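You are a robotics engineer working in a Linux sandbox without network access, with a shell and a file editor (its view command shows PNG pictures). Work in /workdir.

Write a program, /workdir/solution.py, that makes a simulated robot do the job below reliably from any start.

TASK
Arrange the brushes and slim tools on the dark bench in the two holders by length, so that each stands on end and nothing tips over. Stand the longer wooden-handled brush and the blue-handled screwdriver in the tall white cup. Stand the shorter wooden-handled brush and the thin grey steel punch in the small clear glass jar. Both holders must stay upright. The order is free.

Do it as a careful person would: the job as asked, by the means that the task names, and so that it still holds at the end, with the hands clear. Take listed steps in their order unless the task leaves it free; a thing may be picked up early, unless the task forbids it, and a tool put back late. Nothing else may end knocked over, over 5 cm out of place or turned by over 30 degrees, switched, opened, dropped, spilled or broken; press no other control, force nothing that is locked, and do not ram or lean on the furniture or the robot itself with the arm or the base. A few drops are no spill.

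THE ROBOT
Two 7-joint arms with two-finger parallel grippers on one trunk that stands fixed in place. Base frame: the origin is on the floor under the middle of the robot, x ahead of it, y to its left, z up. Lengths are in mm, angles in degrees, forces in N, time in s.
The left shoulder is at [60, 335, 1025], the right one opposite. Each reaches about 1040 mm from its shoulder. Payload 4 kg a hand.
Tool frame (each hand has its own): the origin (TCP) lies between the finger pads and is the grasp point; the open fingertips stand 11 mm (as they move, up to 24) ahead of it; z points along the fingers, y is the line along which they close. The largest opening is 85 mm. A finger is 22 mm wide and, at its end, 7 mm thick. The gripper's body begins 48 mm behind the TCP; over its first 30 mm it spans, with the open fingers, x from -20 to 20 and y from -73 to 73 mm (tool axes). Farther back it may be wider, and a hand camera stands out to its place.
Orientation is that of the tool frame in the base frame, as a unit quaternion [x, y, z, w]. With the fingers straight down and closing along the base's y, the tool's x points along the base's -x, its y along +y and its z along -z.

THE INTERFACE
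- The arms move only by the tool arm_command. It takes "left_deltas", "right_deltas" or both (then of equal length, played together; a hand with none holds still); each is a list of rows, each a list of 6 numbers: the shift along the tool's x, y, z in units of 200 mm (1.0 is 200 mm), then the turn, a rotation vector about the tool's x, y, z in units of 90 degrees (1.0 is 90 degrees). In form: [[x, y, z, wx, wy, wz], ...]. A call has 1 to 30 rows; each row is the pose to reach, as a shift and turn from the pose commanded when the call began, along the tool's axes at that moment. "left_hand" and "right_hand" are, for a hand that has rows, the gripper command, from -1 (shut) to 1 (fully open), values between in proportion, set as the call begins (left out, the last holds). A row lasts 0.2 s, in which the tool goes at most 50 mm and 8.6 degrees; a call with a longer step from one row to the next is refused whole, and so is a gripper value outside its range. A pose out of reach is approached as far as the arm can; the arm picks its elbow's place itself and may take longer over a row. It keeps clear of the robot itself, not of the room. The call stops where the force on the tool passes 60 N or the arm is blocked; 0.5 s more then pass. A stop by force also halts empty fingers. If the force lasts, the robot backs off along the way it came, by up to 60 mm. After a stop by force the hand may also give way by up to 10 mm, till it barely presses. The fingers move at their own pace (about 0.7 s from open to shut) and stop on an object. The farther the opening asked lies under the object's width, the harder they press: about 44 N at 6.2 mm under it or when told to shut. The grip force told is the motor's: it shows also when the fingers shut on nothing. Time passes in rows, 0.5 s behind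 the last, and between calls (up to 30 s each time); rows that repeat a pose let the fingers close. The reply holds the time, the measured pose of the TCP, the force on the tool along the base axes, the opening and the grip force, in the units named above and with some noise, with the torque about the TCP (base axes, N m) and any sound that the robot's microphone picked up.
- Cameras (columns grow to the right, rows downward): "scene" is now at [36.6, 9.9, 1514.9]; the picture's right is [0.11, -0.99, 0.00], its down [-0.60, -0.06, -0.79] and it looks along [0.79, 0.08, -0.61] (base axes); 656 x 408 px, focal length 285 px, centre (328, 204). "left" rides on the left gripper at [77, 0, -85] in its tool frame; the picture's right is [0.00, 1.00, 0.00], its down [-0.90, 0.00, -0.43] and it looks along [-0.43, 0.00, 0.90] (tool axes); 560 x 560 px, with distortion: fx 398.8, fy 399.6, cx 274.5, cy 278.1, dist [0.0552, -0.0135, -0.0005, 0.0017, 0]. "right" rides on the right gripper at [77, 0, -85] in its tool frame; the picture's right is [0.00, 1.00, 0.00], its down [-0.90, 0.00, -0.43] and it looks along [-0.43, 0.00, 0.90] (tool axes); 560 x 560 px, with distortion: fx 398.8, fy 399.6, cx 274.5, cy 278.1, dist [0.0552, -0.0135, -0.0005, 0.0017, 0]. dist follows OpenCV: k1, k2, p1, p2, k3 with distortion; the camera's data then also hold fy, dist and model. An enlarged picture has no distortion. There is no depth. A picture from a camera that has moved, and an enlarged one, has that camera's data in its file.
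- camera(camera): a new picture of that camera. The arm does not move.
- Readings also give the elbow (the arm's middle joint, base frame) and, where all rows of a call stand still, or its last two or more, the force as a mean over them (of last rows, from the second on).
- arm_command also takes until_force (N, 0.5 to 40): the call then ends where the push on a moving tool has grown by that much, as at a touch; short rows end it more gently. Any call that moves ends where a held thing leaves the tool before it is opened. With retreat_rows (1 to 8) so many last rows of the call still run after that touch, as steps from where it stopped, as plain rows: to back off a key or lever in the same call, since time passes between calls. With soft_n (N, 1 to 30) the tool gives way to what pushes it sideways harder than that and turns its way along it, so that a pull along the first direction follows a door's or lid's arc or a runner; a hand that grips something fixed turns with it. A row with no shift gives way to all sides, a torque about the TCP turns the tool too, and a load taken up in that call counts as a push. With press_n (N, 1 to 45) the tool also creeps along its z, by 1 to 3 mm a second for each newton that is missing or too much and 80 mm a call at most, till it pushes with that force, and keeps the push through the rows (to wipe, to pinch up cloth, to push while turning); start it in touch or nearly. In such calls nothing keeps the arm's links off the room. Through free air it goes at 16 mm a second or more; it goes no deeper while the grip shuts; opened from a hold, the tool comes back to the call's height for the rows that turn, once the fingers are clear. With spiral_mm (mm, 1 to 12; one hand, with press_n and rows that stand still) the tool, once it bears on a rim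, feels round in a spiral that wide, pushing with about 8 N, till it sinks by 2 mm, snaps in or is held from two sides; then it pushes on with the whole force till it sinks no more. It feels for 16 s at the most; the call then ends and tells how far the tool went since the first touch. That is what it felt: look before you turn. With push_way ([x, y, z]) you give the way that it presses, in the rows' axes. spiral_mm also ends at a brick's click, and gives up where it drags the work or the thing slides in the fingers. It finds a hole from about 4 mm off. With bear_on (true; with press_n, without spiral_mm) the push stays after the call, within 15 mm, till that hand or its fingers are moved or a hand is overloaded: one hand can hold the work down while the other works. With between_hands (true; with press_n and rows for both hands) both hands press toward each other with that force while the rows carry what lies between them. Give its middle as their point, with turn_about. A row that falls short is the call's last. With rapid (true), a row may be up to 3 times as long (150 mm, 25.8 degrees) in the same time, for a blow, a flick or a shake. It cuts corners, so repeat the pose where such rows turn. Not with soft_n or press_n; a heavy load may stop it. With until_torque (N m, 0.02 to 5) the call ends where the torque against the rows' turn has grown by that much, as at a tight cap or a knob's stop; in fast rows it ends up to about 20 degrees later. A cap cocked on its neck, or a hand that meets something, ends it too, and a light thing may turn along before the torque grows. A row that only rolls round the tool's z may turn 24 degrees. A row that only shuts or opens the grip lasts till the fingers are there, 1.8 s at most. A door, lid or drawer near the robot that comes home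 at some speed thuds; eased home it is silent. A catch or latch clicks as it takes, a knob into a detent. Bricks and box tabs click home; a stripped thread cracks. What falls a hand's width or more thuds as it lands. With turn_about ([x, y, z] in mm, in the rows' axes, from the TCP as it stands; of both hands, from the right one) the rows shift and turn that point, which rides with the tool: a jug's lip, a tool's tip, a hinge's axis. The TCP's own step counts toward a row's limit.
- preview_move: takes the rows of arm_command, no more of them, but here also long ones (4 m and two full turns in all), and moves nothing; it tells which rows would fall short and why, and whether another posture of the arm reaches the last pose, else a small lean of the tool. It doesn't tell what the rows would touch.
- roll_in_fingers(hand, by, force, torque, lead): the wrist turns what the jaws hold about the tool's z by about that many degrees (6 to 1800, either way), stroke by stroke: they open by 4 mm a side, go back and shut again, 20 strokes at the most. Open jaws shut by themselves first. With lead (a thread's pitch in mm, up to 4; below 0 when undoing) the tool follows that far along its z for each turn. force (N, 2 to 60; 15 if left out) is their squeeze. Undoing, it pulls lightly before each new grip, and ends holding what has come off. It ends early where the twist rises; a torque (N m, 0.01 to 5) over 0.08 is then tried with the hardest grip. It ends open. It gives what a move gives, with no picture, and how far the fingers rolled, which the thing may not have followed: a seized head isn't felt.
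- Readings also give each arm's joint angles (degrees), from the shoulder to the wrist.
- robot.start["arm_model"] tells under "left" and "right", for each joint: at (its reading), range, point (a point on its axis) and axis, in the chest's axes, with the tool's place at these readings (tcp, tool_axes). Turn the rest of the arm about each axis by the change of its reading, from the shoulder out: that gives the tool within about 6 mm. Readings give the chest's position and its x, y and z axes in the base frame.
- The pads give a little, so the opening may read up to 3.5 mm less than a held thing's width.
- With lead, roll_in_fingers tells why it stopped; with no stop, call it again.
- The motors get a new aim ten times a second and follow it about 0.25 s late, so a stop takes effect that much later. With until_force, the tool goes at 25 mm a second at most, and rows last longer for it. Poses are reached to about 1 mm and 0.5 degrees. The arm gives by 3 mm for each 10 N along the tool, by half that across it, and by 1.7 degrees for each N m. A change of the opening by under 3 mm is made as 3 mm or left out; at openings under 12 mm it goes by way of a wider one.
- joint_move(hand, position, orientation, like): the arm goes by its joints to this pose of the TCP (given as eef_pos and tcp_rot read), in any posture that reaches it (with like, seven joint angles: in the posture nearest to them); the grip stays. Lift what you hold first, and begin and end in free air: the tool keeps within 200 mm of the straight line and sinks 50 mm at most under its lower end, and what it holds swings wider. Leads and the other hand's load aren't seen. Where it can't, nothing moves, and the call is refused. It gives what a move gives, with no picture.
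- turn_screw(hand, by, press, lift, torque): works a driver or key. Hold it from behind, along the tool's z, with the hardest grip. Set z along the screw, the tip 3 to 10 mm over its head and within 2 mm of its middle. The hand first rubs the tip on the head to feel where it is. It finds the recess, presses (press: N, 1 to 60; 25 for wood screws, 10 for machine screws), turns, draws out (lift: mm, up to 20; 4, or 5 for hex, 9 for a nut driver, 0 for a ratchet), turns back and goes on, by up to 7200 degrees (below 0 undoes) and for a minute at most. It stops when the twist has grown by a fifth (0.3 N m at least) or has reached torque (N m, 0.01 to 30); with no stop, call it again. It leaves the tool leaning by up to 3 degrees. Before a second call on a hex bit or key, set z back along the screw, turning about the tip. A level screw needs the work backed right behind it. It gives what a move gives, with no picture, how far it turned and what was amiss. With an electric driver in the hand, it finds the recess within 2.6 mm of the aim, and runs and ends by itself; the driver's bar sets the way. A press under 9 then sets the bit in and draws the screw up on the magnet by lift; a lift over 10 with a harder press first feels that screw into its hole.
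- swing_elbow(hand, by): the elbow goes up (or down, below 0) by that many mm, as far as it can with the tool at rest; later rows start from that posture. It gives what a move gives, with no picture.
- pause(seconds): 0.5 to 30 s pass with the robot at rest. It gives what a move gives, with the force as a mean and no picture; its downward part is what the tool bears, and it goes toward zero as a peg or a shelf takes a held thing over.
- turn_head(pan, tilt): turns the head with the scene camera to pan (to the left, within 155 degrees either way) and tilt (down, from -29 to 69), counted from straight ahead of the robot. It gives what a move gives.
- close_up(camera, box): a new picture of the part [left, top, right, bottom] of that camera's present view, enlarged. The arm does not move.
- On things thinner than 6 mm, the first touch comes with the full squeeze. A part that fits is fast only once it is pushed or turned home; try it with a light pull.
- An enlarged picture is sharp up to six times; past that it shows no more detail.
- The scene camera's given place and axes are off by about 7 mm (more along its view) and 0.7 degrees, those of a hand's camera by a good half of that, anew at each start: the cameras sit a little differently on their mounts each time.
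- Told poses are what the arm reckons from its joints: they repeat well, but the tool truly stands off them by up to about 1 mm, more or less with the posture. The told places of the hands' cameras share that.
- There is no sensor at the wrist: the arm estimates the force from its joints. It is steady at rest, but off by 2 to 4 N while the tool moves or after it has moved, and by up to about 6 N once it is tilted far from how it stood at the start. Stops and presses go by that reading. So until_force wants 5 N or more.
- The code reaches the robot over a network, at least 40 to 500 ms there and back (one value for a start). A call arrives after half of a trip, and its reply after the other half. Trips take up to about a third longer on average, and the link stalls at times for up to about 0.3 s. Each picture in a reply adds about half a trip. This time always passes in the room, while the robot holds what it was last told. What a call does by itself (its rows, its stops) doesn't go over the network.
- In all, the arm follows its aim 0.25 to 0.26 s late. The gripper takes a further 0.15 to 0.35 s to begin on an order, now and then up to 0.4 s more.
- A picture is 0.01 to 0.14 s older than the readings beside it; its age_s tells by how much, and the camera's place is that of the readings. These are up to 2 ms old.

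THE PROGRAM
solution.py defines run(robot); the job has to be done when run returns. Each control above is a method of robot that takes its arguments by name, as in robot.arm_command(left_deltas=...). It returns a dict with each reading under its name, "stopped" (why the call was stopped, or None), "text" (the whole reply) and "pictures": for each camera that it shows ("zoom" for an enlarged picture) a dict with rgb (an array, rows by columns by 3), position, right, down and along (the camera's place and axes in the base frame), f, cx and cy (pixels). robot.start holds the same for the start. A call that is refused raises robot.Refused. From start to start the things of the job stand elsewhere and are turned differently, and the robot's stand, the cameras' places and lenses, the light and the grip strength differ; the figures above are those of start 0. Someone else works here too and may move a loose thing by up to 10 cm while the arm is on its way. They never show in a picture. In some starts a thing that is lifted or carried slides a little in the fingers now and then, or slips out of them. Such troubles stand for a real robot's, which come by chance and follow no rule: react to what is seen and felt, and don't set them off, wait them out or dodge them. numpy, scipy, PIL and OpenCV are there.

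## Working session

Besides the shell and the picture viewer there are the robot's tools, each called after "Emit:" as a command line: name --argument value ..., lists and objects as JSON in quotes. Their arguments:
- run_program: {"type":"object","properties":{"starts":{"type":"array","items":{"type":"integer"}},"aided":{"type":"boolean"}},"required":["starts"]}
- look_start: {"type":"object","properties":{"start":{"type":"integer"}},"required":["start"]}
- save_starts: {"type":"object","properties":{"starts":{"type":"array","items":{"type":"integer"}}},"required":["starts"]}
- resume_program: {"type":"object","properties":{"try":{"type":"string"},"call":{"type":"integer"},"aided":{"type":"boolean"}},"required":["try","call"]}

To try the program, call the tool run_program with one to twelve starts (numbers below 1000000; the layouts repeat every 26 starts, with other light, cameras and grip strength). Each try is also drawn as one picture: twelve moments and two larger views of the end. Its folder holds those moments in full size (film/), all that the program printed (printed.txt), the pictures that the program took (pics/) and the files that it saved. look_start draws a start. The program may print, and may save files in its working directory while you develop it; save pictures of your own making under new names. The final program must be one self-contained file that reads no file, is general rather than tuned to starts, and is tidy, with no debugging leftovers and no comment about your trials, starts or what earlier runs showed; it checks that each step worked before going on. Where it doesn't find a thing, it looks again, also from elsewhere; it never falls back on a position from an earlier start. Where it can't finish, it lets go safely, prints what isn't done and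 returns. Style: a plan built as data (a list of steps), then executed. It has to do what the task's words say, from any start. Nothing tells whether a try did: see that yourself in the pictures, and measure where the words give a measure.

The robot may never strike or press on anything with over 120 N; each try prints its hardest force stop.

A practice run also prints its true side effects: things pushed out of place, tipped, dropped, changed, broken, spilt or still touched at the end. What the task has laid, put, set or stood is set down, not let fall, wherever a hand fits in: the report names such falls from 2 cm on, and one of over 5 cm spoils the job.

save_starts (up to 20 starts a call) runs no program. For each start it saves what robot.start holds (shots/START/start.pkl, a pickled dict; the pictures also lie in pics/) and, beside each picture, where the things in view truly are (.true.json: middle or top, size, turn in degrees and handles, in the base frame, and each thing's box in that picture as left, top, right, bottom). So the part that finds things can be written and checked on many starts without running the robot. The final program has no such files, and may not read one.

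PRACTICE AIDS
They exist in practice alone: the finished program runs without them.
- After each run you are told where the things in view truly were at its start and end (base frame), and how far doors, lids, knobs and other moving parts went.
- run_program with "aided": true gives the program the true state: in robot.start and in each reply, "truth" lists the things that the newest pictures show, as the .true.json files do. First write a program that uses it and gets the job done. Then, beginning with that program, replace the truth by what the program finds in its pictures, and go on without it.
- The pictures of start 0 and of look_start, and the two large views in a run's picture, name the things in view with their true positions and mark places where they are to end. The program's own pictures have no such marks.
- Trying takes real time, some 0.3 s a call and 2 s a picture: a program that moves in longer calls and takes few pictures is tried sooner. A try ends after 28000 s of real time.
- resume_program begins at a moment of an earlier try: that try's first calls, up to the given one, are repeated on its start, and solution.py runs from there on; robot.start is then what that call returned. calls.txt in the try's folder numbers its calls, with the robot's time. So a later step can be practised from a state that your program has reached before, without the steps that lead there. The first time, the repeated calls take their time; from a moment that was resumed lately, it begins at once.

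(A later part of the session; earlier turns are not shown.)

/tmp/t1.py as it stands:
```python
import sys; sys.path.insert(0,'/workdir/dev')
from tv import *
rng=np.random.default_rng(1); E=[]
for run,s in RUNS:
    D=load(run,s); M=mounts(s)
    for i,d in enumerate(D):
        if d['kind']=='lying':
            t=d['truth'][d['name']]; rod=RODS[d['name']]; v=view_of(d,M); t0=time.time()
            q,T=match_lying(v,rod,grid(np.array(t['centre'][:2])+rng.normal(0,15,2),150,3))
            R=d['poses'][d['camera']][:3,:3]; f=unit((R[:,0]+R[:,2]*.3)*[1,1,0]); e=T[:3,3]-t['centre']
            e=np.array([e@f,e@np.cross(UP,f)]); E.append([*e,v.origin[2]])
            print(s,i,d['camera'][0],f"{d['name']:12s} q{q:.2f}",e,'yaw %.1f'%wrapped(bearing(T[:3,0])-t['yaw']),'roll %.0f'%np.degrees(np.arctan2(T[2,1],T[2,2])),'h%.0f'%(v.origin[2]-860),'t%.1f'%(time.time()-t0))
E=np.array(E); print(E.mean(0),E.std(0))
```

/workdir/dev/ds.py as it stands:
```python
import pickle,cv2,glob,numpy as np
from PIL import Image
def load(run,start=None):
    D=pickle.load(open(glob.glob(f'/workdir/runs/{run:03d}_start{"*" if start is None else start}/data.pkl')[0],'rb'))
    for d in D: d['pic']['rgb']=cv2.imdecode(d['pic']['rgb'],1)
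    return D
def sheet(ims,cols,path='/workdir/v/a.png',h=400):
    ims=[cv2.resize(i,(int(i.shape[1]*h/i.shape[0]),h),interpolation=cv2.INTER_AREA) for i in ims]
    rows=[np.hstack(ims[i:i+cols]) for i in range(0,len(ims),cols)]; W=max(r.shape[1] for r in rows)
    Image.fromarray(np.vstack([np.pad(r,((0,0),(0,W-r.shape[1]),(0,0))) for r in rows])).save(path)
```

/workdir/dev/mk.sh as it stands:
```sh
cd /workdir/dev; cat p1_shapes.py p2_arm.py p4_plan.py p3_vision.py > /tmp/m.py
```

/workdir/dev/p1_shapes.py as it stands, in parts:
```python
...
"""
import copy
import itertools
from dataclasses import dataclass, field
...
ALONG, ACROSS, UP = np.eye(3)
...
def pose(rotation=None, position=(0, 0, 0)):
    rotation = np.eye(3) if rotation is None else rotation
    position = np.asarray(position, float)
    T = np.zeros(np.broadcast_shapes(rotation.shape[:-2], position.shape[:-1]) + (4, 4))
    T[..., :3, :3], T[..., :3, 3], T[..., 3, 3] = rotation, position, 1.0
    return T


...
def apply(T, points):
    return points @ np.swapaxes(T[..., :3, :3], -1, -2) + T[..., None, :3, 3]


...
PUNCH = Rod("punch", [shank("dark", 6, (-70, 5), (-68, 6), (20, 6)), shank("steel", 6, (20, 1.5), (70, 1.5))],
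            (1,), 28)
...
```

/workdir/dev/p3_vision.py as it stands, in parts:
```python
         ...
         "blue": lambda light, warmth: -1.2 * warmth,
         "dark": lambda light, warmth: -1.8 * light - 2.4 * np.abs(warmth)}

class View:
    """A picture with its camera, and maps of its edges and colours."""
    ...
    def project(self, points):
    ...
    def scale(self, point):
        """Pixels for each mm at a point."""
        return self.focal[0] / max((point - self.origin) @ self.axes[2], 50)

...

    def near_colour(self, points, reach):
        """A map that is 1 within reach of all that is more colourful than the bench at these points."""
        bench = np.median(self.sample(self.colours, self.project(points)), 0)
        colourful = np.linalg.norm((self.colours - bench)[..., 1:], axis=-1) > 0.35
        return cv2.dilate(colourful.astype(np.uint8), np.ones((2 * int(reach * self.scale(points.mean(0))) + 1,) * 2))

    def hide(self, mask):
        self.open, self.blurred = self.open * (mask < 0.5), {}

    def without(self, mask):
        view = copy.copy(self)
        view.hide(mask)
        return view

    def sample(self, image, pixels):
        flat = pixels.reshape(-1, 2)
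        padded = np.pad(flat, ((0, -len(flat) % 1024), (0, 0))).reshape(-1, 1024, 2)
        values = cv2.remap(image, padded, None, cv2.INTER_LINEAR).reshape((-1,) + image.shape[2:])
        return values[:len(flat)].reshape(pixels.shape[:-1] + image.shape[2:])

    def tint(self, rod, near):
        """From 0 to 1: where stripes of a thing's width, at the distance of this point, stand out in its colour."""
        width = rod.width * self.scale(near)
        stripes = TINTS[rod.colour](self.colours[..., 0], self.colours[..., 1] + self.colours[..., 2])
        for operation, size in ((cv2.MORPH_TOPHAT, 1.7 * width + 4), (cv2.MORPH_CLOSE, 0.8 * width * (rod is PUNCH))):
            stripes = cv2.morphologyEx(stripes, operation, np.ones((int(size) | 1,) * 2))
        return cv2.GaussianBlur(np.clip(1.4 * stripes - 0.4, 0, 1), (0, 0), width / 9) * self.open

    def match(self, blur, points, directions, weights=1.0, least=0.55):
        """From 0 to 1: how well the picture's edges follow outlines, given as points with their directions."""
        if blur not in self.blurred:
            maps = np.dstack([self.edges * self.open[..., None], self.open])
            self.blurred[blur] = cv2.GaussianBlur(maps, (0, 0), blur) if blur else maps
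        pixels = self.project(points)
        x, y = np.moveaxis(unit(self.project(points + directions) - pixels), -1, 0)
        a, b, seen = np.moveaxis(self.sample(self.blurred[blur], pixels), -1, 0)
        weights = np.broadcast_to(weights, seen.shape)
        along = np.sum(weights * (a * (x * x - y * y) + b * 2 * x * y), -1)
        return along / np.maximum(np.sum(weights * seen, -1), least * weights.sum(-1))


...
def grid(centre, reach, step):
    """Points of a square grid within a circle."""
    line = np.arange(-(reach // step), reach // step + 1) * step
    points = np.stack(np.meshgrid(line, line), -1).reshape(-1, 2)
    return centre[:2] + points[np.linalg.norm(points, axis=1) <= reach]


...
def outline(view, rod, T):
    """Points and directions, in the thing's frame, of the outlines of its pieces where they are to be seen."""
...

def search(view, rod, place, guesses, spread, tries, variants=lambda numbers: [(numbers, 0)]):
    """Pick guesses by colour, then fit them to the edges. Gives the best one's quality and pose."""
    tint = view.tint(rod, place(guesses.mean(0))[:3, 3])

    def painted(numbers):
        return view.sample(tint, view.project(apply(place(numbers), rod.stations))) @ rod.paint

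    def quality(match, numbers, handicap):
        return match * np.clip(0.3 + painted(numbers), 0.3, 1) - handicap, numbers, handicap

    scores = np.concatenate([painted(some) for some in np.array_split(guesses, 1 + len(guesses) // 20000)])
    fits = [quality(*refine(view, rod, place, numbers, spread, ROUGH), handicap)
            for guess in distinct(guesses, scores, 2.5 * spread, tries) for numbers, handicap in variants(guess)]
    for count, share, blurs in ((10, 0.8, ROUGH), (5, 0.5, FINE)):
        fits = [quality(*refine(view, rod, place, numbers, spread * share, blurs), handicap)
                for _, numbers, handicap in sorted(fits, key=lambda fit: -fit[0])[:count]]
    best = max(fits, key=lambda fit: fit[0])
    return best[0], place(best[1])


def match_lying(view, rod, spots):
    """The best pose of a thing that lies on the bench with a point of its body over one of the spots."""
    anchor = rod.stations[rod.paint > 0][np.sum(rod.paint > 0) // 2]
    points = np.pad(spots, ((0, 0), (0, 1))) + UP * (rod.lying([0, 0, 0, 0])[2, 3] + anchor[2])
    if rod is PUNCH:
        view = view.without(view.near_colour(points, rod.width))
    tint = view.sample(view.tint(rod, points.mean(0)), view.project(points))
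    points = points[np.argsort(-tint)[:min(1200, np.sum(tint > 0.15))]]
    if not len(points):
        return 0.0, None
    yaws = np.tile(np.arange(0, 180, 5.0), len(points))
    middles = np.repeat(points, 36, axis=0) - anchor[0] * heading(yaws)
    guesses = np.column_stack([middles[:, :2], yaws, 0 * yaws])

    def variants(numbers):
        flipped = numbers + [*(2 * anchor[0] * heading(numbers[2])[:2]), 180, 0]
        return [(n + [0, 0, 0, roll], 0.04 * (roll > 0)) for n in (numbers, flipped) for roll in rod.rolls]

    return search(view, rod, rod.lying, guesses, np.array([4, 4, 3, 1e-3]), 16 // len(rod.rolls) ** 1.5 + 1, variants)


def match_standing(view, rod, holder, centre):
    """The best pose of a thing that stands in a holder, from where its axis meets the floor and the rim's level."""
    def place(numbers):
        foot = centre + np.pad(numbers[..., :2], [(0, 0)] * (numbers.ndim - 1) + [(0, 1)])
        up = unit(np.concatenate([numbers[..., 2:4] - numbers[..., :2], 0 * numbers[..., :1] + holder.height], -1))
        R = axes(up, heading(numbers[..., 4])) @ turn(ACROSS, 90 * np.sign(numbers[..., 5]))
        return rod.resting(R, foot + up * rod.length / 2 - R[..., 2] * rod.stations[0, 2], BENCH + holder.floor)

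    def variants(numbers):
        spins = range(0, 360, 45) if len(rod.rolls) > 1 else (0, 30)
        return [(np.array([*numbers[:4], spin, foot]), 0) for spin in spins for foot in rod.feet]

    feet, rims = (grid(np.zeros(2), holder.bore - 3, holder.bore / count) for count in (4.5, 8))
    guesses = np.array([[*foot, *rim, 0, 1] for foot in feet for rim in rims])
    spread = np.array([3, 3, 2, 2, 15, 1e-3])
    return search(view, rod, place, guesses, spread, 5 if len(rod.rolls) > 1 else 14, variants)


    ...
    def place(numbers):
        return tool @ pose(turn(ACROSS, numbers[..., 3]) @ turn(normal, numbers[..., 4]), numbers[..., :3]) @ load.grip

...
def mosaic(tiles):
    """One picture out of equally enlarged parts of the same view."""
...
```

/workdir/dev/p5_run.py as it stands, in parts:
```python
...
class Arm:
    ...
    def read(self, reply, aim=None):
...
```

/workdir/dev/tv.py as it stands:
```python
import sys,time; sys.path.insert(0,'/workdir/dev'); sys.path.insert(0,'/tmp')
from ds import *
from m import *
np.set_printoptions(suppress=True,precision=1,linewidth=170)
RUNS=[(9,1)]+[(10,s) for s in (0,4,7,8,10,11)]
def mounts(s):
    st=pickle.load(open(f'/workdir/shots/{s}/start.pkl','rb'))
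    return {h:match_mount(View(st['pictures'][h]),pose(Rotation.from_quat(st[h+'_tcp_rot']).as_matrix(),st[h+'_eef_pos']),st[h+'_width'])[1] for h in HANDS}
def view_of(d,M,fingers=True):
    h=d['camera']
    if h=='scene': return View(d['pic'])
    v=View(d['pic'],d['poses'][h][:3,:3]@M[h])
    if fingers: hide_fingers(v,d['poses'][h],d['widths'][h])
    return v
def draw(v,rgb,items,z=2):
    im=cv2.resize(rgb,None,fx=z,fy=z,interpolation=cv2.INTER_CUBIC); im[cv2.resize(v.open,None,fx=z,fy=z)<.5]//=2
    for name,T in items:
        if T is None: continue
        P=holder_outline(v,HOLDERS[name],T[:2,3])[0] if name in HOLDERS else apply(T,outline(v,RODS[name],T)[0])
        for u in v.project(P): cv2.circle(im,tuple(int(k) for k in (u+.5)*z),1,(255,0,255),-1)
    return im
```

View /workdir/v/a.png

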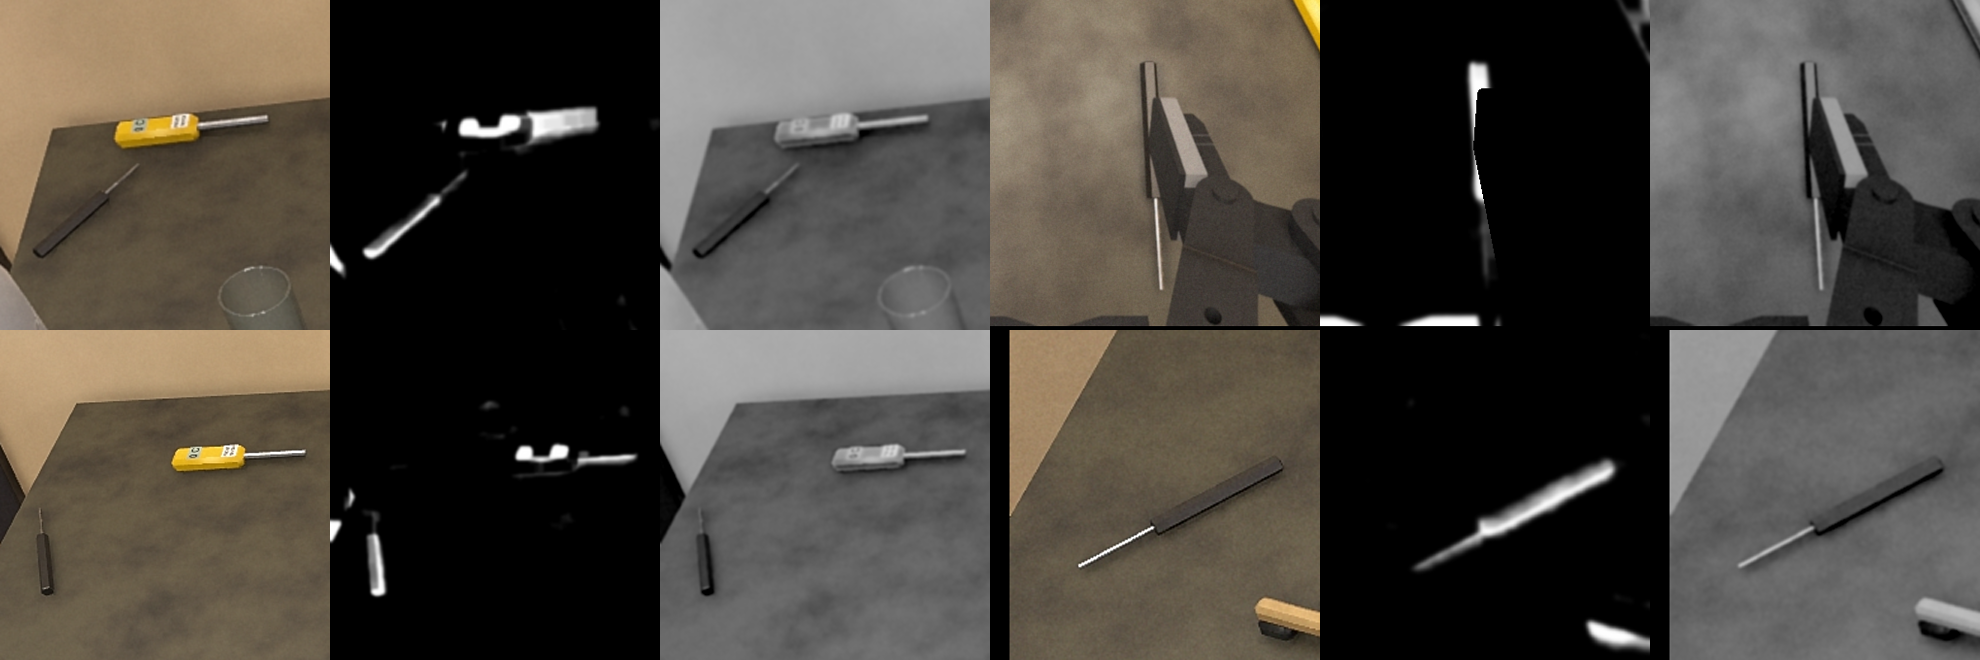

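```bash
cd /workdir && python3 - <<'E'
s=open('/workdir/dev/p3_vision.py').read()
a=s.index("    def near_colour"); b=s.index("    def hide(self")
s=s[:a]+s[b:]
a=s.index("    def without(self, mask)"); b=s.index("    def sample(")
s=s[:a]+s[b:]
s=s.replace('''    def match(self, blur,''','''    def plain(self, points, reach):
        """A map that is 0 within reach of all that is brighter or more colourful than the bench at these points."""
        reach *= self.scale(points.mean(0))
        excess = cv2.GaussianBlur(self.colours, (0, 0), reach / 3) - np.median(self.sample(self.colours, self.project(points)), 0)
        plain = (excess[..., 0] < 0.35) & (np.linalg.norm(excess[..., 1:], axis=-1) < 0.35)
        return cv2.erode(plain.astype(np.float32), np.ones((2 * int(reach) + 1,) * 2))

    def match(self, blur,''')
s=s.replace('''def search(view, rod, place, guesses, spread, tries, variants=lambda numbers: [(numbers, 0)]):
    """Pick guesses by colour, then fit them to the edges. Gives the best one's quality and pose."""
    tint = view.tint(rod, place(guesses.mean(0))[:3, 3])

''','''def search(view, rod, tint, place, guesses, spread, tries, variants):
    """Pick guesses by colour, then fit them to the edges. Gives the best one's quality and pose."""
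''')
s=s.replace('''    if rod is PUNCH:
        view = view.without(view.near_colour(points, rod.width))
    tint = view.sample(view.tint(rod, points.mean(0)), view.project(points))
    points = points[np.argsort(-tint)[:min(1200, np.sum(tint > 0.15))]]
''','''    tint = view.tint(rod, points.mean(0)) * (view.plain(points, 8) if rod is PUNCH else 1)
    strength = view.sample(tint, view.project(points))
    points = points[np.argsort(-strength)[:min(1200, np.sum(strength > 0.15))]]
''')
s=s.replace("return search(view, rod, rod.lying,","return search(view, rod, tint, rod.lying,")
s=s.replace("return search(view, rod, place, guesses, spread, 5 if","tint = view.tint(rod, centre + UP * rod.length / 2)\n    return search(view, rod, tint, place, guesses, spread, 5 if")
open('/workdir/dev/p3_vision.py','w').write(s)
s=open('/workdir/dev/p1_shapes.py').read()
s=s.replace("import copy\n","")
open('/workdir/dev/p1_shapes.py','w').write(s)
E
bash dev/mk.sh; python3 /tmp/t10.py | grep -v "brush\|screw\|cup\|jar"; python3 /tmp/t1.py | grep -i "punch"
```

```text
1 [[464.0, -1200.0], [1064.0, -1200.0], [1064.0, 512.0], [464.0, 512.0]]
   punch        q0.42 [-8.1 10.2] yaw 0 roll -0 second 0.28 [ 515.9 -379.5] t0.4
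0 [[479.0, 543.0], [488.0, -1147.0], [1105.0, -1144.0], [1095.0, 547.0]]
   punch        q0.56 [14.9 -6.4] yaw -0 roll -0 second 0.21 [673.4  54.2] t0.6
4 [[472.0, -800.0], [1048.0, -800.0], [1048.0, 496.0], [472.0, 496.0]]
   punch        q0.59 [-7.2 -7.6] yaw 1 roll -0 second 0.37 [902.4 410.1] t0.5
7 [[-24.0, 624.0], [1392.0, -792.0], [1844.0, -340.0], [428.0, 1076.0]]
   punch        q0.35 [154.8  -0.5] yaw 130 roll 0 second 0.31 [345.4 899.4] t0.4
8 [[447.0, 536.0], [457.0, -1204.0], [1082.0, -1200.0], [1072.0, 539.0]]
   punch        q0.58 [ -1.4 -11.8] yaw 1 roll 0 second 0.20 [ 456.6 -787.8] t0.3
10 [[459.0, 472.0], [471.0, -860.0], [1059.0, -855.0], [1047.0, 477.0]]
   punch        q0.38 [-12.1 -20.8] yaw -1 roll 0 second 0.16 [1067.2 -538.4] t0.4
11 [[431.0, -1110.0], [1053.0, -1121.0], [1083.0, 503.0], [461.0, 515.0]]
   punch        q0.57 [-4.6  0.5] yaw 1 roll -0 second 0.30 [914.7 156.7] t0.5
1 15 l punch        q0.71 [0.8 1.6] yaw -0.0 roll -0 h268 t0.5
1 16 l punch        q0.69 [0.5 1.8] yaw 0.1 roll -0 h178 t0.6
0 18 l punch        q0.68 [-0.6 -0.3] yaw -0.6 roll -0 h259 t0.5
0 19 l punch        q0.57 [-0.6 -0.1] yaw -0.3 roll -0 h169 t0.6
7 18 l punch        q0.73 [ 0.9 -1.4] yaw 0.3 roll -0 h276 t0.5
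7 19 l punch        q0.68 [ 0.5 -0.4] yaw 0.3 roll -0 h185 t0.7
8 18 l punch        q0.28 [0.1 1.3] yaw 0.1 roll -0 h273 t0.5
8 19 l punch        q0.14 [-32.9  -4.4] yaw -179.7 roll -0 h183 t0.5
8 25 r punch        q0.73 [ 1.3 -0.3] yaw 0.0 roll -0 h255 t0.5
8 26 r punch        q0.71 [1.5 0.3] yaw 0.3 roll 0 h166 t0.5
10 18 l punch        q0.64 [ 0.6 -1.3] yaw -0.2 roll -0 h255 t0.6
10 19 l punch        q0.65 [ 0.7 -0.9] yaw -0.7 roll 0 h164 t0.6
10 26 l punch        q0.66 [ 0.2 -1.6] yaw 0.0 roll -0 h254 t0.5
10 27 l punch        q0.62 [ 0.4 -1.3] yaw -0.3 roll 0 h164 t0.6
11 18 l punch        q0.56 [-0.  -0.6] yaw 0.3 roll -0 h272 t1.1
11 19 l punch        q0.68 [ 0.6 -0.3] yaw 0.4 roll -0 h183 t0.6
```

```bash
cd /workdir && python3 - <<'E'
s=open('/workdir/dev/p3_vision.py').read()
s=s.replace('''        reach *= self.scale(points.mean(0))
        excess = cv2.GaussianBlur(self.colours, (0, 0), reach / 3) - np.median(self.sample(self.colours, self.project(points)), 0)
''','''        reach *= self.scale(points.mean(0))
        bench = np.median(self.sample(self.colours, self.project(points)), 0)
        excess = cv2.GaussianBlur(self.colours, (0, 0), reach / 3) - bench
''')
s=s.replace('''    tint = view.tint(rod, points.mean(0)) * (view.plain''','''    points = points[view.sees(points)]
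    if not len(points):
        return 0.0, None
    tint = view.tint(rod, points.mean(0)) * (view.plain''')
s=s.replace('''    def tint(self, rod, near):''','''    def sees(self, points):
        return self.sample(self.open, self.project(points)) > 0.5

    def tint(self, rod, near):''')
open('/workdir/dev/p3_vision.py','w').write(s)
E
bash dev/mk.sh; cat > /tmp/s5.py <<'E'
import sys; sys.path.insert(0,'/workdir/dev')
from tv import *
ims=[]
for run,s in RUNS:
    D=load(run,s); pic=mosaic([d['pic'] for d in D[1:3]]); v=View(pic); t=D[0]['truth']['punch']
    pts=np.pad(grid(np.array([700.,100]),250,10),((0,0),(0,1)))+UP*866
    if s==7: pts=pts+[-150,450,0]
    tint=v.tint(PUNCH,pts.mean(0))*v.plain(pts,8)
    q,T=match_lying(v,PUNCH,grid(np.array(t['centre'][:2]),50,4))
    pr=v.sample(tint,v.project(apply(T,PUNCH.stations)))
    P,Dr=outline(v,PUNCH,T); body=P[:,0]<20
    print(s,'q%.2f painted %.2f'%(q,pr@PUNCH.paint),'match body %.2f pin %.2f'%tuple(v.match(0,apply(T,P[k]),Dr[k]@T[:3,:3].T) for k in (body,~body)),pr)
    u=v.project(T[:3,3]).astype(int); r=110
    for im in (draw(v,pic['rgb'],[('punch',T)],1),np.dstack([(tint*255).astype(np.uint8)]*3)):
        ims.append(cv2.resize(np.pad(im,((r,r),(r,r),(0,0)))[u[1]:u[1]+2*r,u[0]:u[0]+2*r],(330,330),interpolation=cv2.INTER_CUBIC))
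sheet(ims,6,'/workdir/v/a.png',330)
E
python3 /tmp/s5.py
```

```text
1 q0.42 painted 0.48 match body 0.72 pin 0.30 [0.  0.2 1.  0.8 0.7 0.6 0.5 0.5 0.5 0.6 0.6 0.6 0.6 0.6 0.6 0.6 0.2 0.  0.  0.  0.  0.1 0.1 0.  0. ]
0 q0.58 painted 0.67 match body 0.68 pin 0.44 [0.  0.  0.6 0.9 0.9 0.8 0.8 0.8 0.8 0.8 0.7 0.7 0.7 0.7 1.  1.  0.4 0.2 0.1 0.1 0.1 0.1 0.3 0.  0. ]
4 q0.59 painted 0.89 match body 0.65 pin 0.55 [0.  0.  0.5 1.  1.  1.  1.  1.  1.  0.9 1.  1.  0.9 0.9 1.  0.8 0.1 0.  0.  0.  0.  0.  0.  0.  0. ]
7 q0.31 painted 0.37 match body 0.47 pin 0.42 [0.  0.  0.8 0.9 0.6 0.5 0.5 0.5 0.4 0.3 0.3 0.3 0.3 0.3 0.4 0.4 0.1 0.1 0.  0.  0.  0.  0.  0.  0. ]
8 q0.58 painted 0.82 match body 0.58 pin 0.59 [0.  0.  0.7 1.  1.  1.  1.  0.9 0.9 0.9 0.9 0.9 0.9 0.9 1.  0.9 0.1 0.1 0.1 0.1 0.1 0.1 0.  0.  0. ]
10 q0.39 painted 0.51 match body 0.40 pin 0.56 [0.  0.  0.2 0.6 0.6 0.5 0.6 0.7 0.7 0.7 0.6 0.5 0.5 0.4 0.6 0.9 0.1 0.1 0.1 0.1 0.1 0.  0.  0.  0. ]
11 q0.57 painted 0.86 match body 0.64 pin 0.48 [0.  0.  1.  1.  1.  1.  1.  1.  1.  1.  1.  1.  1.  1.  1.  0.9 0.1 0.1 0.1 0.1 0.2 0.  0.  0.  0. ]
```

View /workdir/v/a.png

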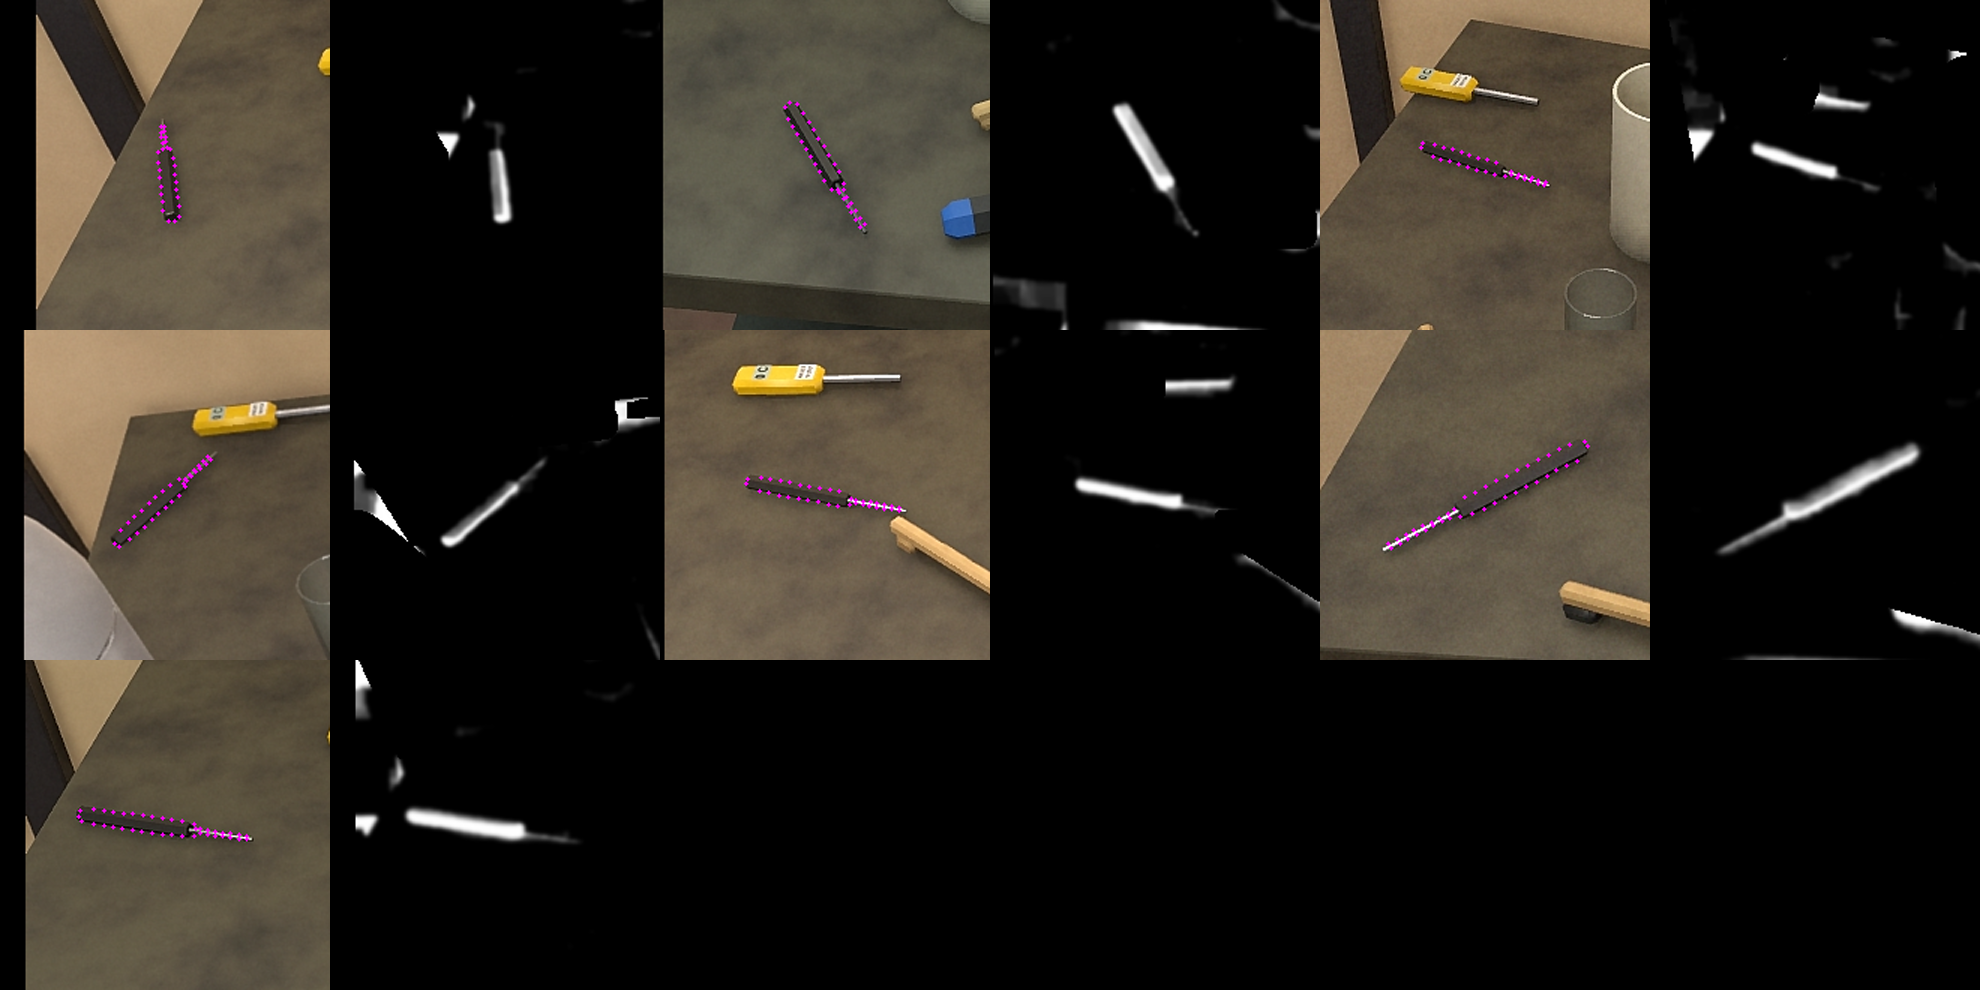

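```bash
cd /workdir && python3 - <<'E'
s=open('/workdir/dev/p3_vision.py').read()
s=s.replace('''        bench = np.median(self.sample(self.colours, self.project(points)), 0)
        excess = cv2.GaussianBlur(self.colours, (0, 0), reach / 3) - bench
        plain = (excess[..., 0] < 0.35) &''','''        excess = self.colours - np.median(self.sample(self.colours, self.project(points)), 0)
        plain = (excess[..., 0] < 0.5) &''')
s=s.replace("-1.8 * light - 2.4 * np.abs(warmth)","-2.2 * light - 2.8 * np.abs(warmth)")
open('/workdir/dev/p3_vision.py','w').write(s)
E
bash dev/mk.sh; python3 /tmp/t10.py | grep -v "brush\|screw\|cup\|jar"; python3 /tmp/t1.py | awk '{print $1,$2,$4,$5,$6,$7,$8,$9,$10,$11,$12}' | grep -i "punch"
```

```text
1 [[464.0, -1200.0], [1064.0, -1200.0], [1064.0, 512.0], [464.0, 512.0]]
   punch        q0.50 [-8.1 10.2] yaw 0 roll 0 second 0.30 [ 515.9 -379.6] t0.5
0 [[479.0, 543.0], [488.0, -1147.0], [1105.0, -1144.0], [1095.0, 547.0]]
   punch        q0.58 [14.9 -6.4] yaw -0 roll -0 second 0.29 [673.4  54.2] t0.7
4 [[472.0, -800.0], [1048.0, -800.0], [1048.0, 496.0], [472.0, 496.0]]
   punch        q0.59 [-7.2 -7.6] yaw 1 roll -0 second 0.22 [649.2 -94. ] t0.3
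7 [[-24.0, 624.0], [1392.0, -792.0], [1844.0, -340.0], [428.0, 1076.0]]
   punch        q0.36 [3.4 8.4] yaw 3 roll 0 second 0.32 [496.8 890.6] t0.3
8 [[447.0, 536.0], [457.0, -1204.0], [1082.0, -1200.0], [1072.0, 539.0]]
   punch        q0.58 [ -1.4 -11.8] yaw 1 roll 0 second 0.24 [ 457.1 -761.7] t0.5
10 [[459.0, 472.0], [471.0, -860.0], [1059.0, -855.0], [1047.0, 477.0]]
   punch        q0.47 [-12.1 -20.8] yaw -1 roll -0 second 0.20 [1067.2 -538.4] t0.4
11 [[431.0, -1110.0], [1053.0, -1121.0], [1083.0, 503.0], [461.0, 515.0]]
   punch        q0.57 [-4.6  0.6] yaw 1 roll -0 second 0.30 [1106.1 -549. ] t0.5
1 15 punch q0.71 [0.8 1.6] yaw -0.0 roll -0 h268
1 16 punch q0.69 [0.5 1.8] yaw 0.1 roll -0 h178
0 18 punch q0.68 [-0.6 -0.3] yaw -0.6 roll 0 h259
0 19 punch q0.57 [-0.6 -0.1] yaw -0.3 roll -0 h169
7 18 punch q0.73 [ 0.9 -1.4] yaw 0.3 roll -0
7 19 punch q0.68 [ 0.5 -0.4] yaw 0.3 roll 0
8 18 punch q0.30 [0.1 1.3] yaw 0.1 roll -0 h273
8 19 punch q0.67 [1. 0.4] yaw 0.3 roll -0 h183
8 25 punch q0.73 [ 1.3 -0.3] yaw 0.0 roll -0
8 26 punch q0.71 [1.6 0.3] yaw 0.3 roll 0 h166
10 18 punch q0.64 [ 0.6 -1.3] yaw -0.2 roll 0
10 19 punch q0.65 [ 0.7 -0.9] yaw -0.7 roll 0
10 26 punch q0.66 [ 0.2 -1.6] yaw 0.0 roll -0
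10 27 punch q0.62 [ 0.4 -1.3] yaw -0.3 roll 0
11 18 punch q0.56 [ 0. -0.6] yaw 0.3 roll -0
11 19 punch q0.68 [ 0.6 -0.3] yaw 0.4 roll -0
```

```bash
cd /workdir && grep -h "floor\|touch\|Style\|TROUBLE\|moved" runs/010_start*/printed.txt | cut -c1-150; cat dev/t_plan.py; sed -n 1,40p runs/010_start0/trace.txt | cut -c1-230
```

```text
short brush Style(hand='left', foot=1, tilt=27, skew=0, middle=False)
floor True 0.9390252116851343 slack 12.109799717564945
punch Style(hand='left', foot=1, tilt=10, skew=0, middle=False)
touch True -1.342477577231648
floor True -0.12639056480861655 slack 5.05670081720033
long brush Style(hand='right', foot=-1, tilt=35, skew=0, middle=False)
floor True 0.6627607678844925 slack 24.499999999999975
screwdriver Style(hand='left', foot=1, tilt=35, skew=0, middle=False)
floor True -1.2362954281027214 slack 9.260096536066115
short brush Style(hand='left', foot=1, tilt=35, skew=0, middle=False)
floor True 0.23420736159403077 slack 12.052033215715973
punch Style(hand='left', foot=1, tilt=10, skew=0, middle=False)
touch True -1.5424775772315797
TROUBLE the punch slipped out of the fingers
punch Style(hand='left', foot=1, tilt=10, skew=0, middle=False)
touch True -1.6424775772316025
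floor True -1.344497906987499 slack 6.185259780780118
long brush Style(hand='right', foot=1, tilt=27, skew=0, middle=False)
floor True -0.9215625981237281 slack 24.499999999999986
screwdriver Style(hand='left', foot=1, tilt=10, skew=0, middle=False)
floor True 0.5761000699310443 slack 6.66026792065601
short brush Style(hand='left', foot=1, tilt=35, skew=0, middle=False)
floor True 0.6342073615938943 slack 11.999999999999961
relay Style(hand='left', foot=-1, tilt=43, skew=0, middle=True)
touch True -1.2007415398713874
short brush Style(hand='right', foot=1, tilt=35, skew=0, middle=False)
floor True 3.0342073615943264 slack 11.999999999999973
short brush Style(hand='left', foot=-1, tilt=35, skew=0, middle=False)
floor True 0.9012601949266354 slack 12.630683123147003
punch Style(hand='left', foot=1, tilt=35, skew=0, middle=False)
touch True -1.3328202716551232
floor True -1.1191427805067633 slack 6.934937178231753
long brush Style(hand='left', foot=-1, tilt=35, skew=0, middle=False)
TROUBLE the long brush slipped out of the fingers
long brush Style(hand='left', foot=-1, tilt=35, skew=0, middle=False)
floor True 2.162760767884265 slack 24.499999999999947
screwdriver Style(hand='left', foot=1, tilt=18, skew=0, middle=False)
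floor True 1.0907554434784288 slack 8.314615718479914
short brush Style(hand='right', foot=-1, tilt=18, skew=0, middle=False)
floor True -0.5660097518644989 slack 12.630683123146998
relay Style(hand='left', foot=-1, tilt=43, skew=0, middle=True)
touch True -0.7007415398713874
punch Style(hand='right', foot=1, tilt=10, skew=0, middle=False)
touch True -1.9424775772316707
floor True -0.3148752804885362 slack 6.500624892343179
long brush Style(hand='right', foot=-1, tilt=35, skew=0, middle=False)
floor True -0.2372392321155985 slack 24.49999999999997
screwdriver Style(hand='right', foot=1, tilt=35, skew=0, middle=False)
floor True -1.2557851079225202 slack 8.93209290136534
import sys,json,time; sys.path.insert(0,'/tmp')
from m import *
NAMES={'paste brush':'short brush','brass brush':'long brush','pin punch':'punch','screwdriver':'screwdriver','catch jar':'jar','condensate cup':'cup'}
def world_of(s):
    w=World()
    for c in ['scene','left','right']:
        for t in json.load(open(f'/workdir/shots/{s}/pics/000_{c}.true.json'))['things']:
            n=NAMES[t['name']]
            w.places[n]=pose(None,[*t['centre'][:2],BENCH]) if n in HOLDERS else RODS[n].lying([*t['centre'][:2],t['yaw'],0])
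            w.doubt[n]=3
    return w
if __name__=='__main__':
  for s in map(int,sys.argv[1:]):
    w=world_of(s); print('---',s)
    for rod,h in ((SHORT_BRUSH,JAR),(PUNCH,JAR),(LONG_BRUSH,CUP),(SCREWDRIVER,CUP)):
        t0=time.time(); L=w.places[rod.name]
        costs=insertion_costs(rod,L,h,w); t1=time.time()
        g=plan_direct(rod,L,costs,w)
        if g is None:
            c=np.mean([T[:2,3] for T in w.places.values()],0)
            spots=[(c+[x,y],lambda r,y:True) for x in range(-180,181,60) for y in range(-420,421,60)]
            r=plan_relay(rod,L,costs,w,spots)
            print('  relay',rod.name,len(costs),r and r.style,r and round(r.cost,1),round(time.time()-t1,1))
            if not r: continue
            c,at,q=plan_laying(r.style.hand,r.load,w,spots,costs,L); L=at@r.load.grip; print('     to',L[:3,3].round(),bearing(L[:3,0]).round())
            g=plan_direct(rod,L,costs,w)
        ins=plan_insertion(g.style.hand,g.load,h,w,g.joints)
        looks=plan_look(g.style.hand,w.places[h.name][:3,3]+UP*h.height,h.radius,w.without(rod.name),ins.joints,g.load,(50,38,62),(240,300))
        try: rt=len(route(g.style.hand,g.joints,looks[0][1],hand_beads(0,g.load),w.without(rod.name))),len(route(g.style.hand,looks[0][1],ins.joints,hand_beads(0,g.load),w.without(rod.name)))
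        except Exception as e: rt=repr(e)
        print(f' {rod.name:12s}',len(costs),g.style.hand,g.style.foot,g.style.tilt,g.style.skew,'c%.1f'%g.cost,g.joints.round().astype(int),ins.joints.round().astype(int),'slack %.1f'%ins.slack,len(looks),rt,'t %.1f %.1f'%(t1-t0,time.time()-t1))
        w.places[rod.name]=ins.rest@g.load.grip; w.inside[rod.name]=h.name
3.8 joint_move left [377.1, 452.9, 1193.4] e[-0.   0.4 -0.3] q[-24.0, 4.4, -2.7, 74.9, 0.0, 100.8, 112.9] dq6 ez1444 w85.1 gf0.1 F[-0.4, -0.2, -0.8] 
7.7 joint_move left [269.6, 610.9, 1186.3] e[-0.6 -0.   0.5] q[-52.8, 5.3, 1.1, 75.1, -0.4, 99.3, 57.4] dq5 ez1444 w85.1 gf0.1 F[0.9, 1.6, -0.1] 
11.6 joint_move left [90.8, 688.4, 1177.7] e[-0.2 -0.6 -0.1] q[-82.4, 6.5, 3.5, 75.3, -0.6, 98.2, 0.8] dq4 ez1443 w85.1 gf0.1 F[1.0, 1.4, -0.3] 
14.4 joint_move right [443.4, -282.8, 1195.8] e[ 0.5 -0.7 -0.2] q[6.6, 11.0, -0.2, 66.7, 0.0, 102.5, 106.8] dq1 ez1438 w85.1 gf0.1 F[0.0, 0.6, -1.2] 
17.3 joint_move right [406.1, -483.2, 1190.4] e[-0.1 -0.6  0.1] q[-22.3, 9.5, 2.3, 69.5, -0.3, 101.0, 71.7] dq3 ez1440 w85.1 gf0.1 F[-0.3, -0.3, 0.6] 
20.2 joint_move right [274.6, -631.1, 1184.1] e[-0.3  0.1 -0.1] q[-51.8, 8.2, 3.8, 72.3, -0.7, 99.7, 36.9] dq4 ez1441 w85.1 gf0.0 F[0.4, 0.2, -0.1] 
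23.0 joint_move right [90.4, -689.2, 1178.1] e[-0.6 -0.2  0.3] q[-82.8, 6.8, 3.2, 75.0, -0.5, 98.4, 1.1] dq3 ez1443 w85.1 gf0.0 F[0.8, -0.4, -0.6] 
--- picture 0 wide None
--- picture 1 tile None
--- picture 2 tile None
26.3 arm_command left [90.9, 689.4, 1177.9] e[-0.1  0.4  0.1] q[-82.4, 6.7, 3.6, 75.1, -0.5, 98.2, 0.9] ez1443 w85.1 gf0.0 F[1.3, 1.4, 0.3] 
28.9 joint_move left [380.4, 764.6, 1152.3] e[ 0.5 -0.1  0. ] q[-52.5, 22.9, 1.7, 59.2, -0.2, 85.9, 1.0] dq1 ez1412 w85.1 gf0.0 F[0.8, 1.1, 0.0] 
31.5 joint_move left [709.1, 589.2, 1110.4] e[ 0.8 -0.1  0.5] q[-21.9, 38.8, -0.9, 43.7, 1.3, 73.9, 0.3] dq2 ez1353 w85.1 gf0.1 F[-0.2, 1.0, -0.1] 
34.8 joint_move left [878.4, 188.3, 1055.2] e[-0.6  1.3  0.4] q[9.5, 53.5, -0.5, 30.6, 0.2, 60.4, 0.4] dq1 ez1275 w85.1 gf0.1 F[1.5, -0.9, -0.4] 
--- picture 3 holder jar
38.7 arm_command left [878.8, 187.2, 1054.9] e[-0.2  0.2  0.1] q[9.6, 53.6, -0.5, 30.4, 0.3, 60.5, 0.3] ez1274 w55.2 gf0.0 F[2.0, 0.3, -1.2] 
40.4 joint_move left [879.2, 194.0, 1094.9] e[ 0.2  0.2 -0.7] q[9.1, 56.2, -0.4, 17.6, -0.1, 70.9, 0.9] dq1 ez1259 w55.2 gf0.1 F[1.4, 2.6, -2.1] 
43.0 joint_move left [767.4, 161.1, 1077.9] e[-0.5 -0.3 -0.3] q[7.8, 41.5, -1.9, 46.4, -10.6, 66.7, 30.3] dq2 ez1340 w55.2 gf0.1 F[1.5, 1.5, -1.3] 
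45.6 joint_move left [623.7, 138.3, 1059.8] e[0.3 0.5 0.2] q[7.0, 27.3, -1.4, 74.2, -22.9, 63.5, 60.2] dq2 ez1399 w55.2 gf0.2 F[2.4, 1.0, -0.7] 
47.0 joint_move left [623.1, 137.9, 1019.3] e[-0.3  0.1 -0.3] q[6.5, 28.8, -2.3, 79.3, -23.8, 57.3, 62.8] dq2 ez1394 w55.2 gf0.0 F[-0.5, 0.6, 0.2] 
--- picture 4 lying short brush
49.6 arm_command left [623.1, 137.6, 1019.9] e[-0.3 -0.2  0.3] q[6.5, 28.8, -2.3, 79.3, -23.8, 57.4, 62.8] ez1394 w30.4 gf0.0 F[-0.5, 0.6, 0.2] 
51.5 arm_command left [623.2, 138.3, 929.0] e[-0.2  0.5 -0.6] q[5.6, 34.2, -3.6, 88.2, -27.7, 44.4, 70.2] ez1373 w30.4 gf0.0 F[-0.4, 1.6, -0.4] 
--- picture 5 lying short brush
54.6 arm_command left [623.6, 137.8, 895.7] e[ 0.2 -0.   0.1] q[4.8, 36.8, -5.1, 90.5, -28.8, 39.6, 72.7] ez1362 w30.4 gf0.0 F[0.0, 2.0, -0.3] 
56.3 arm_command left [623.4, 137.8, 889.7] e[ 0.  -0.   0.1] q[4.6, 37.4, -5.4, 90.9, -29.0, 38.8, 73.2] ez1360 w30.4 gf0.1 F[0.1, 2.4, 0.8] 
--- picture 6 open short brush
58.9 arm_command left [623.6, 137.8, 890.0] e[ 0.2 -0.   0.4] q[4.6, 37.4, -5.4, 90.9, -29.0, 38.8, 73.2] ez1360 w12.1 gf43.6 F[0.2, 2.3, 0.6] 
--- picture 7 closed short brush
61.3 arm_command left [623.2, 137.9, 929.8] e[-0.2  0.1  0.2] q[5.3, 34.1, -4.1, 88.2, -27.2, 44.3, 69.8] ez1373 w12.1 gf44.0 F[-0.3, 2.2, -2.2] 
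--- picture 8 raised short brush
63.8 arm_command left [623.7, 137.7, 1019.7] e[ 0.3 -0.1  0.1] q[6.4, 28.8, -2.5, 79.3, -23.6, 57.3, 62.7] ez1393 w12.1 gf43.7 F[-0.2, 1.7, -2.3] 
--- picture 9 lifted short brush
66.5 joint_move left [624.2, 145.1, 1110.8] e[0.  0.9 1.1] q[6.1, 26.4, -1.8, 66.3, -21.5, 71.9, 57.1] dq2 ez1402 w12.1 gf43.3 F[0.1, 0.8, -2.8] 
68.6 joint_move left [772.2, 196.6, 1073.3] e[0.3 0.1 0.3] q[4.1, 35.5, -1.1, 62.2, -17.0, 50.3, 48.2] dq1 ez1367 w12.1 gf44.1 F[0.5, 0.3, -0.9] 
70.9 joint_move left [893.4, 262.3, 1052.8] e[ 0.5 -0.1  0.4] q[1.7, 44.9, -0.9, 57.5, -12.5, 29.4, 39.3] dq1 ez1323 w12.1 gf43.7 F[-0.1, 0.5, -1.0] 
--- picture 10 holder jar
75.1 joint_move left [896.9, 243.6, 1050.8] e[ 0.2  0.3 -0.4] q[-1.7, 46.6, -3.8, 56.5, -27.1, 30.9, -8.2] dq2 ez1314 w12.1 gf43.8 F[1.6, 1.0, 0.0] 
78.7 joint_move left [901.8, 223.0, 1063.2] e[-0.4  1.1  0.6] q[-5.4, 48.4, -8.6, 54.9, -38.7, 32.8, -57.9] dq1 ez1305 w12.1 gf43.5 F[1.2, -0.2, -0.2] 
82.3 joint_move left [910.1, 208.4, 1087.4] e[-0.   0.3  0.5] q[-7.9, 50.0, -11.0, 53.4, -52.2, 34.9, -107.0] dq2 ez1296 w12.1 gf44.1 F[-0.5, 0.1, -2.6] 
```

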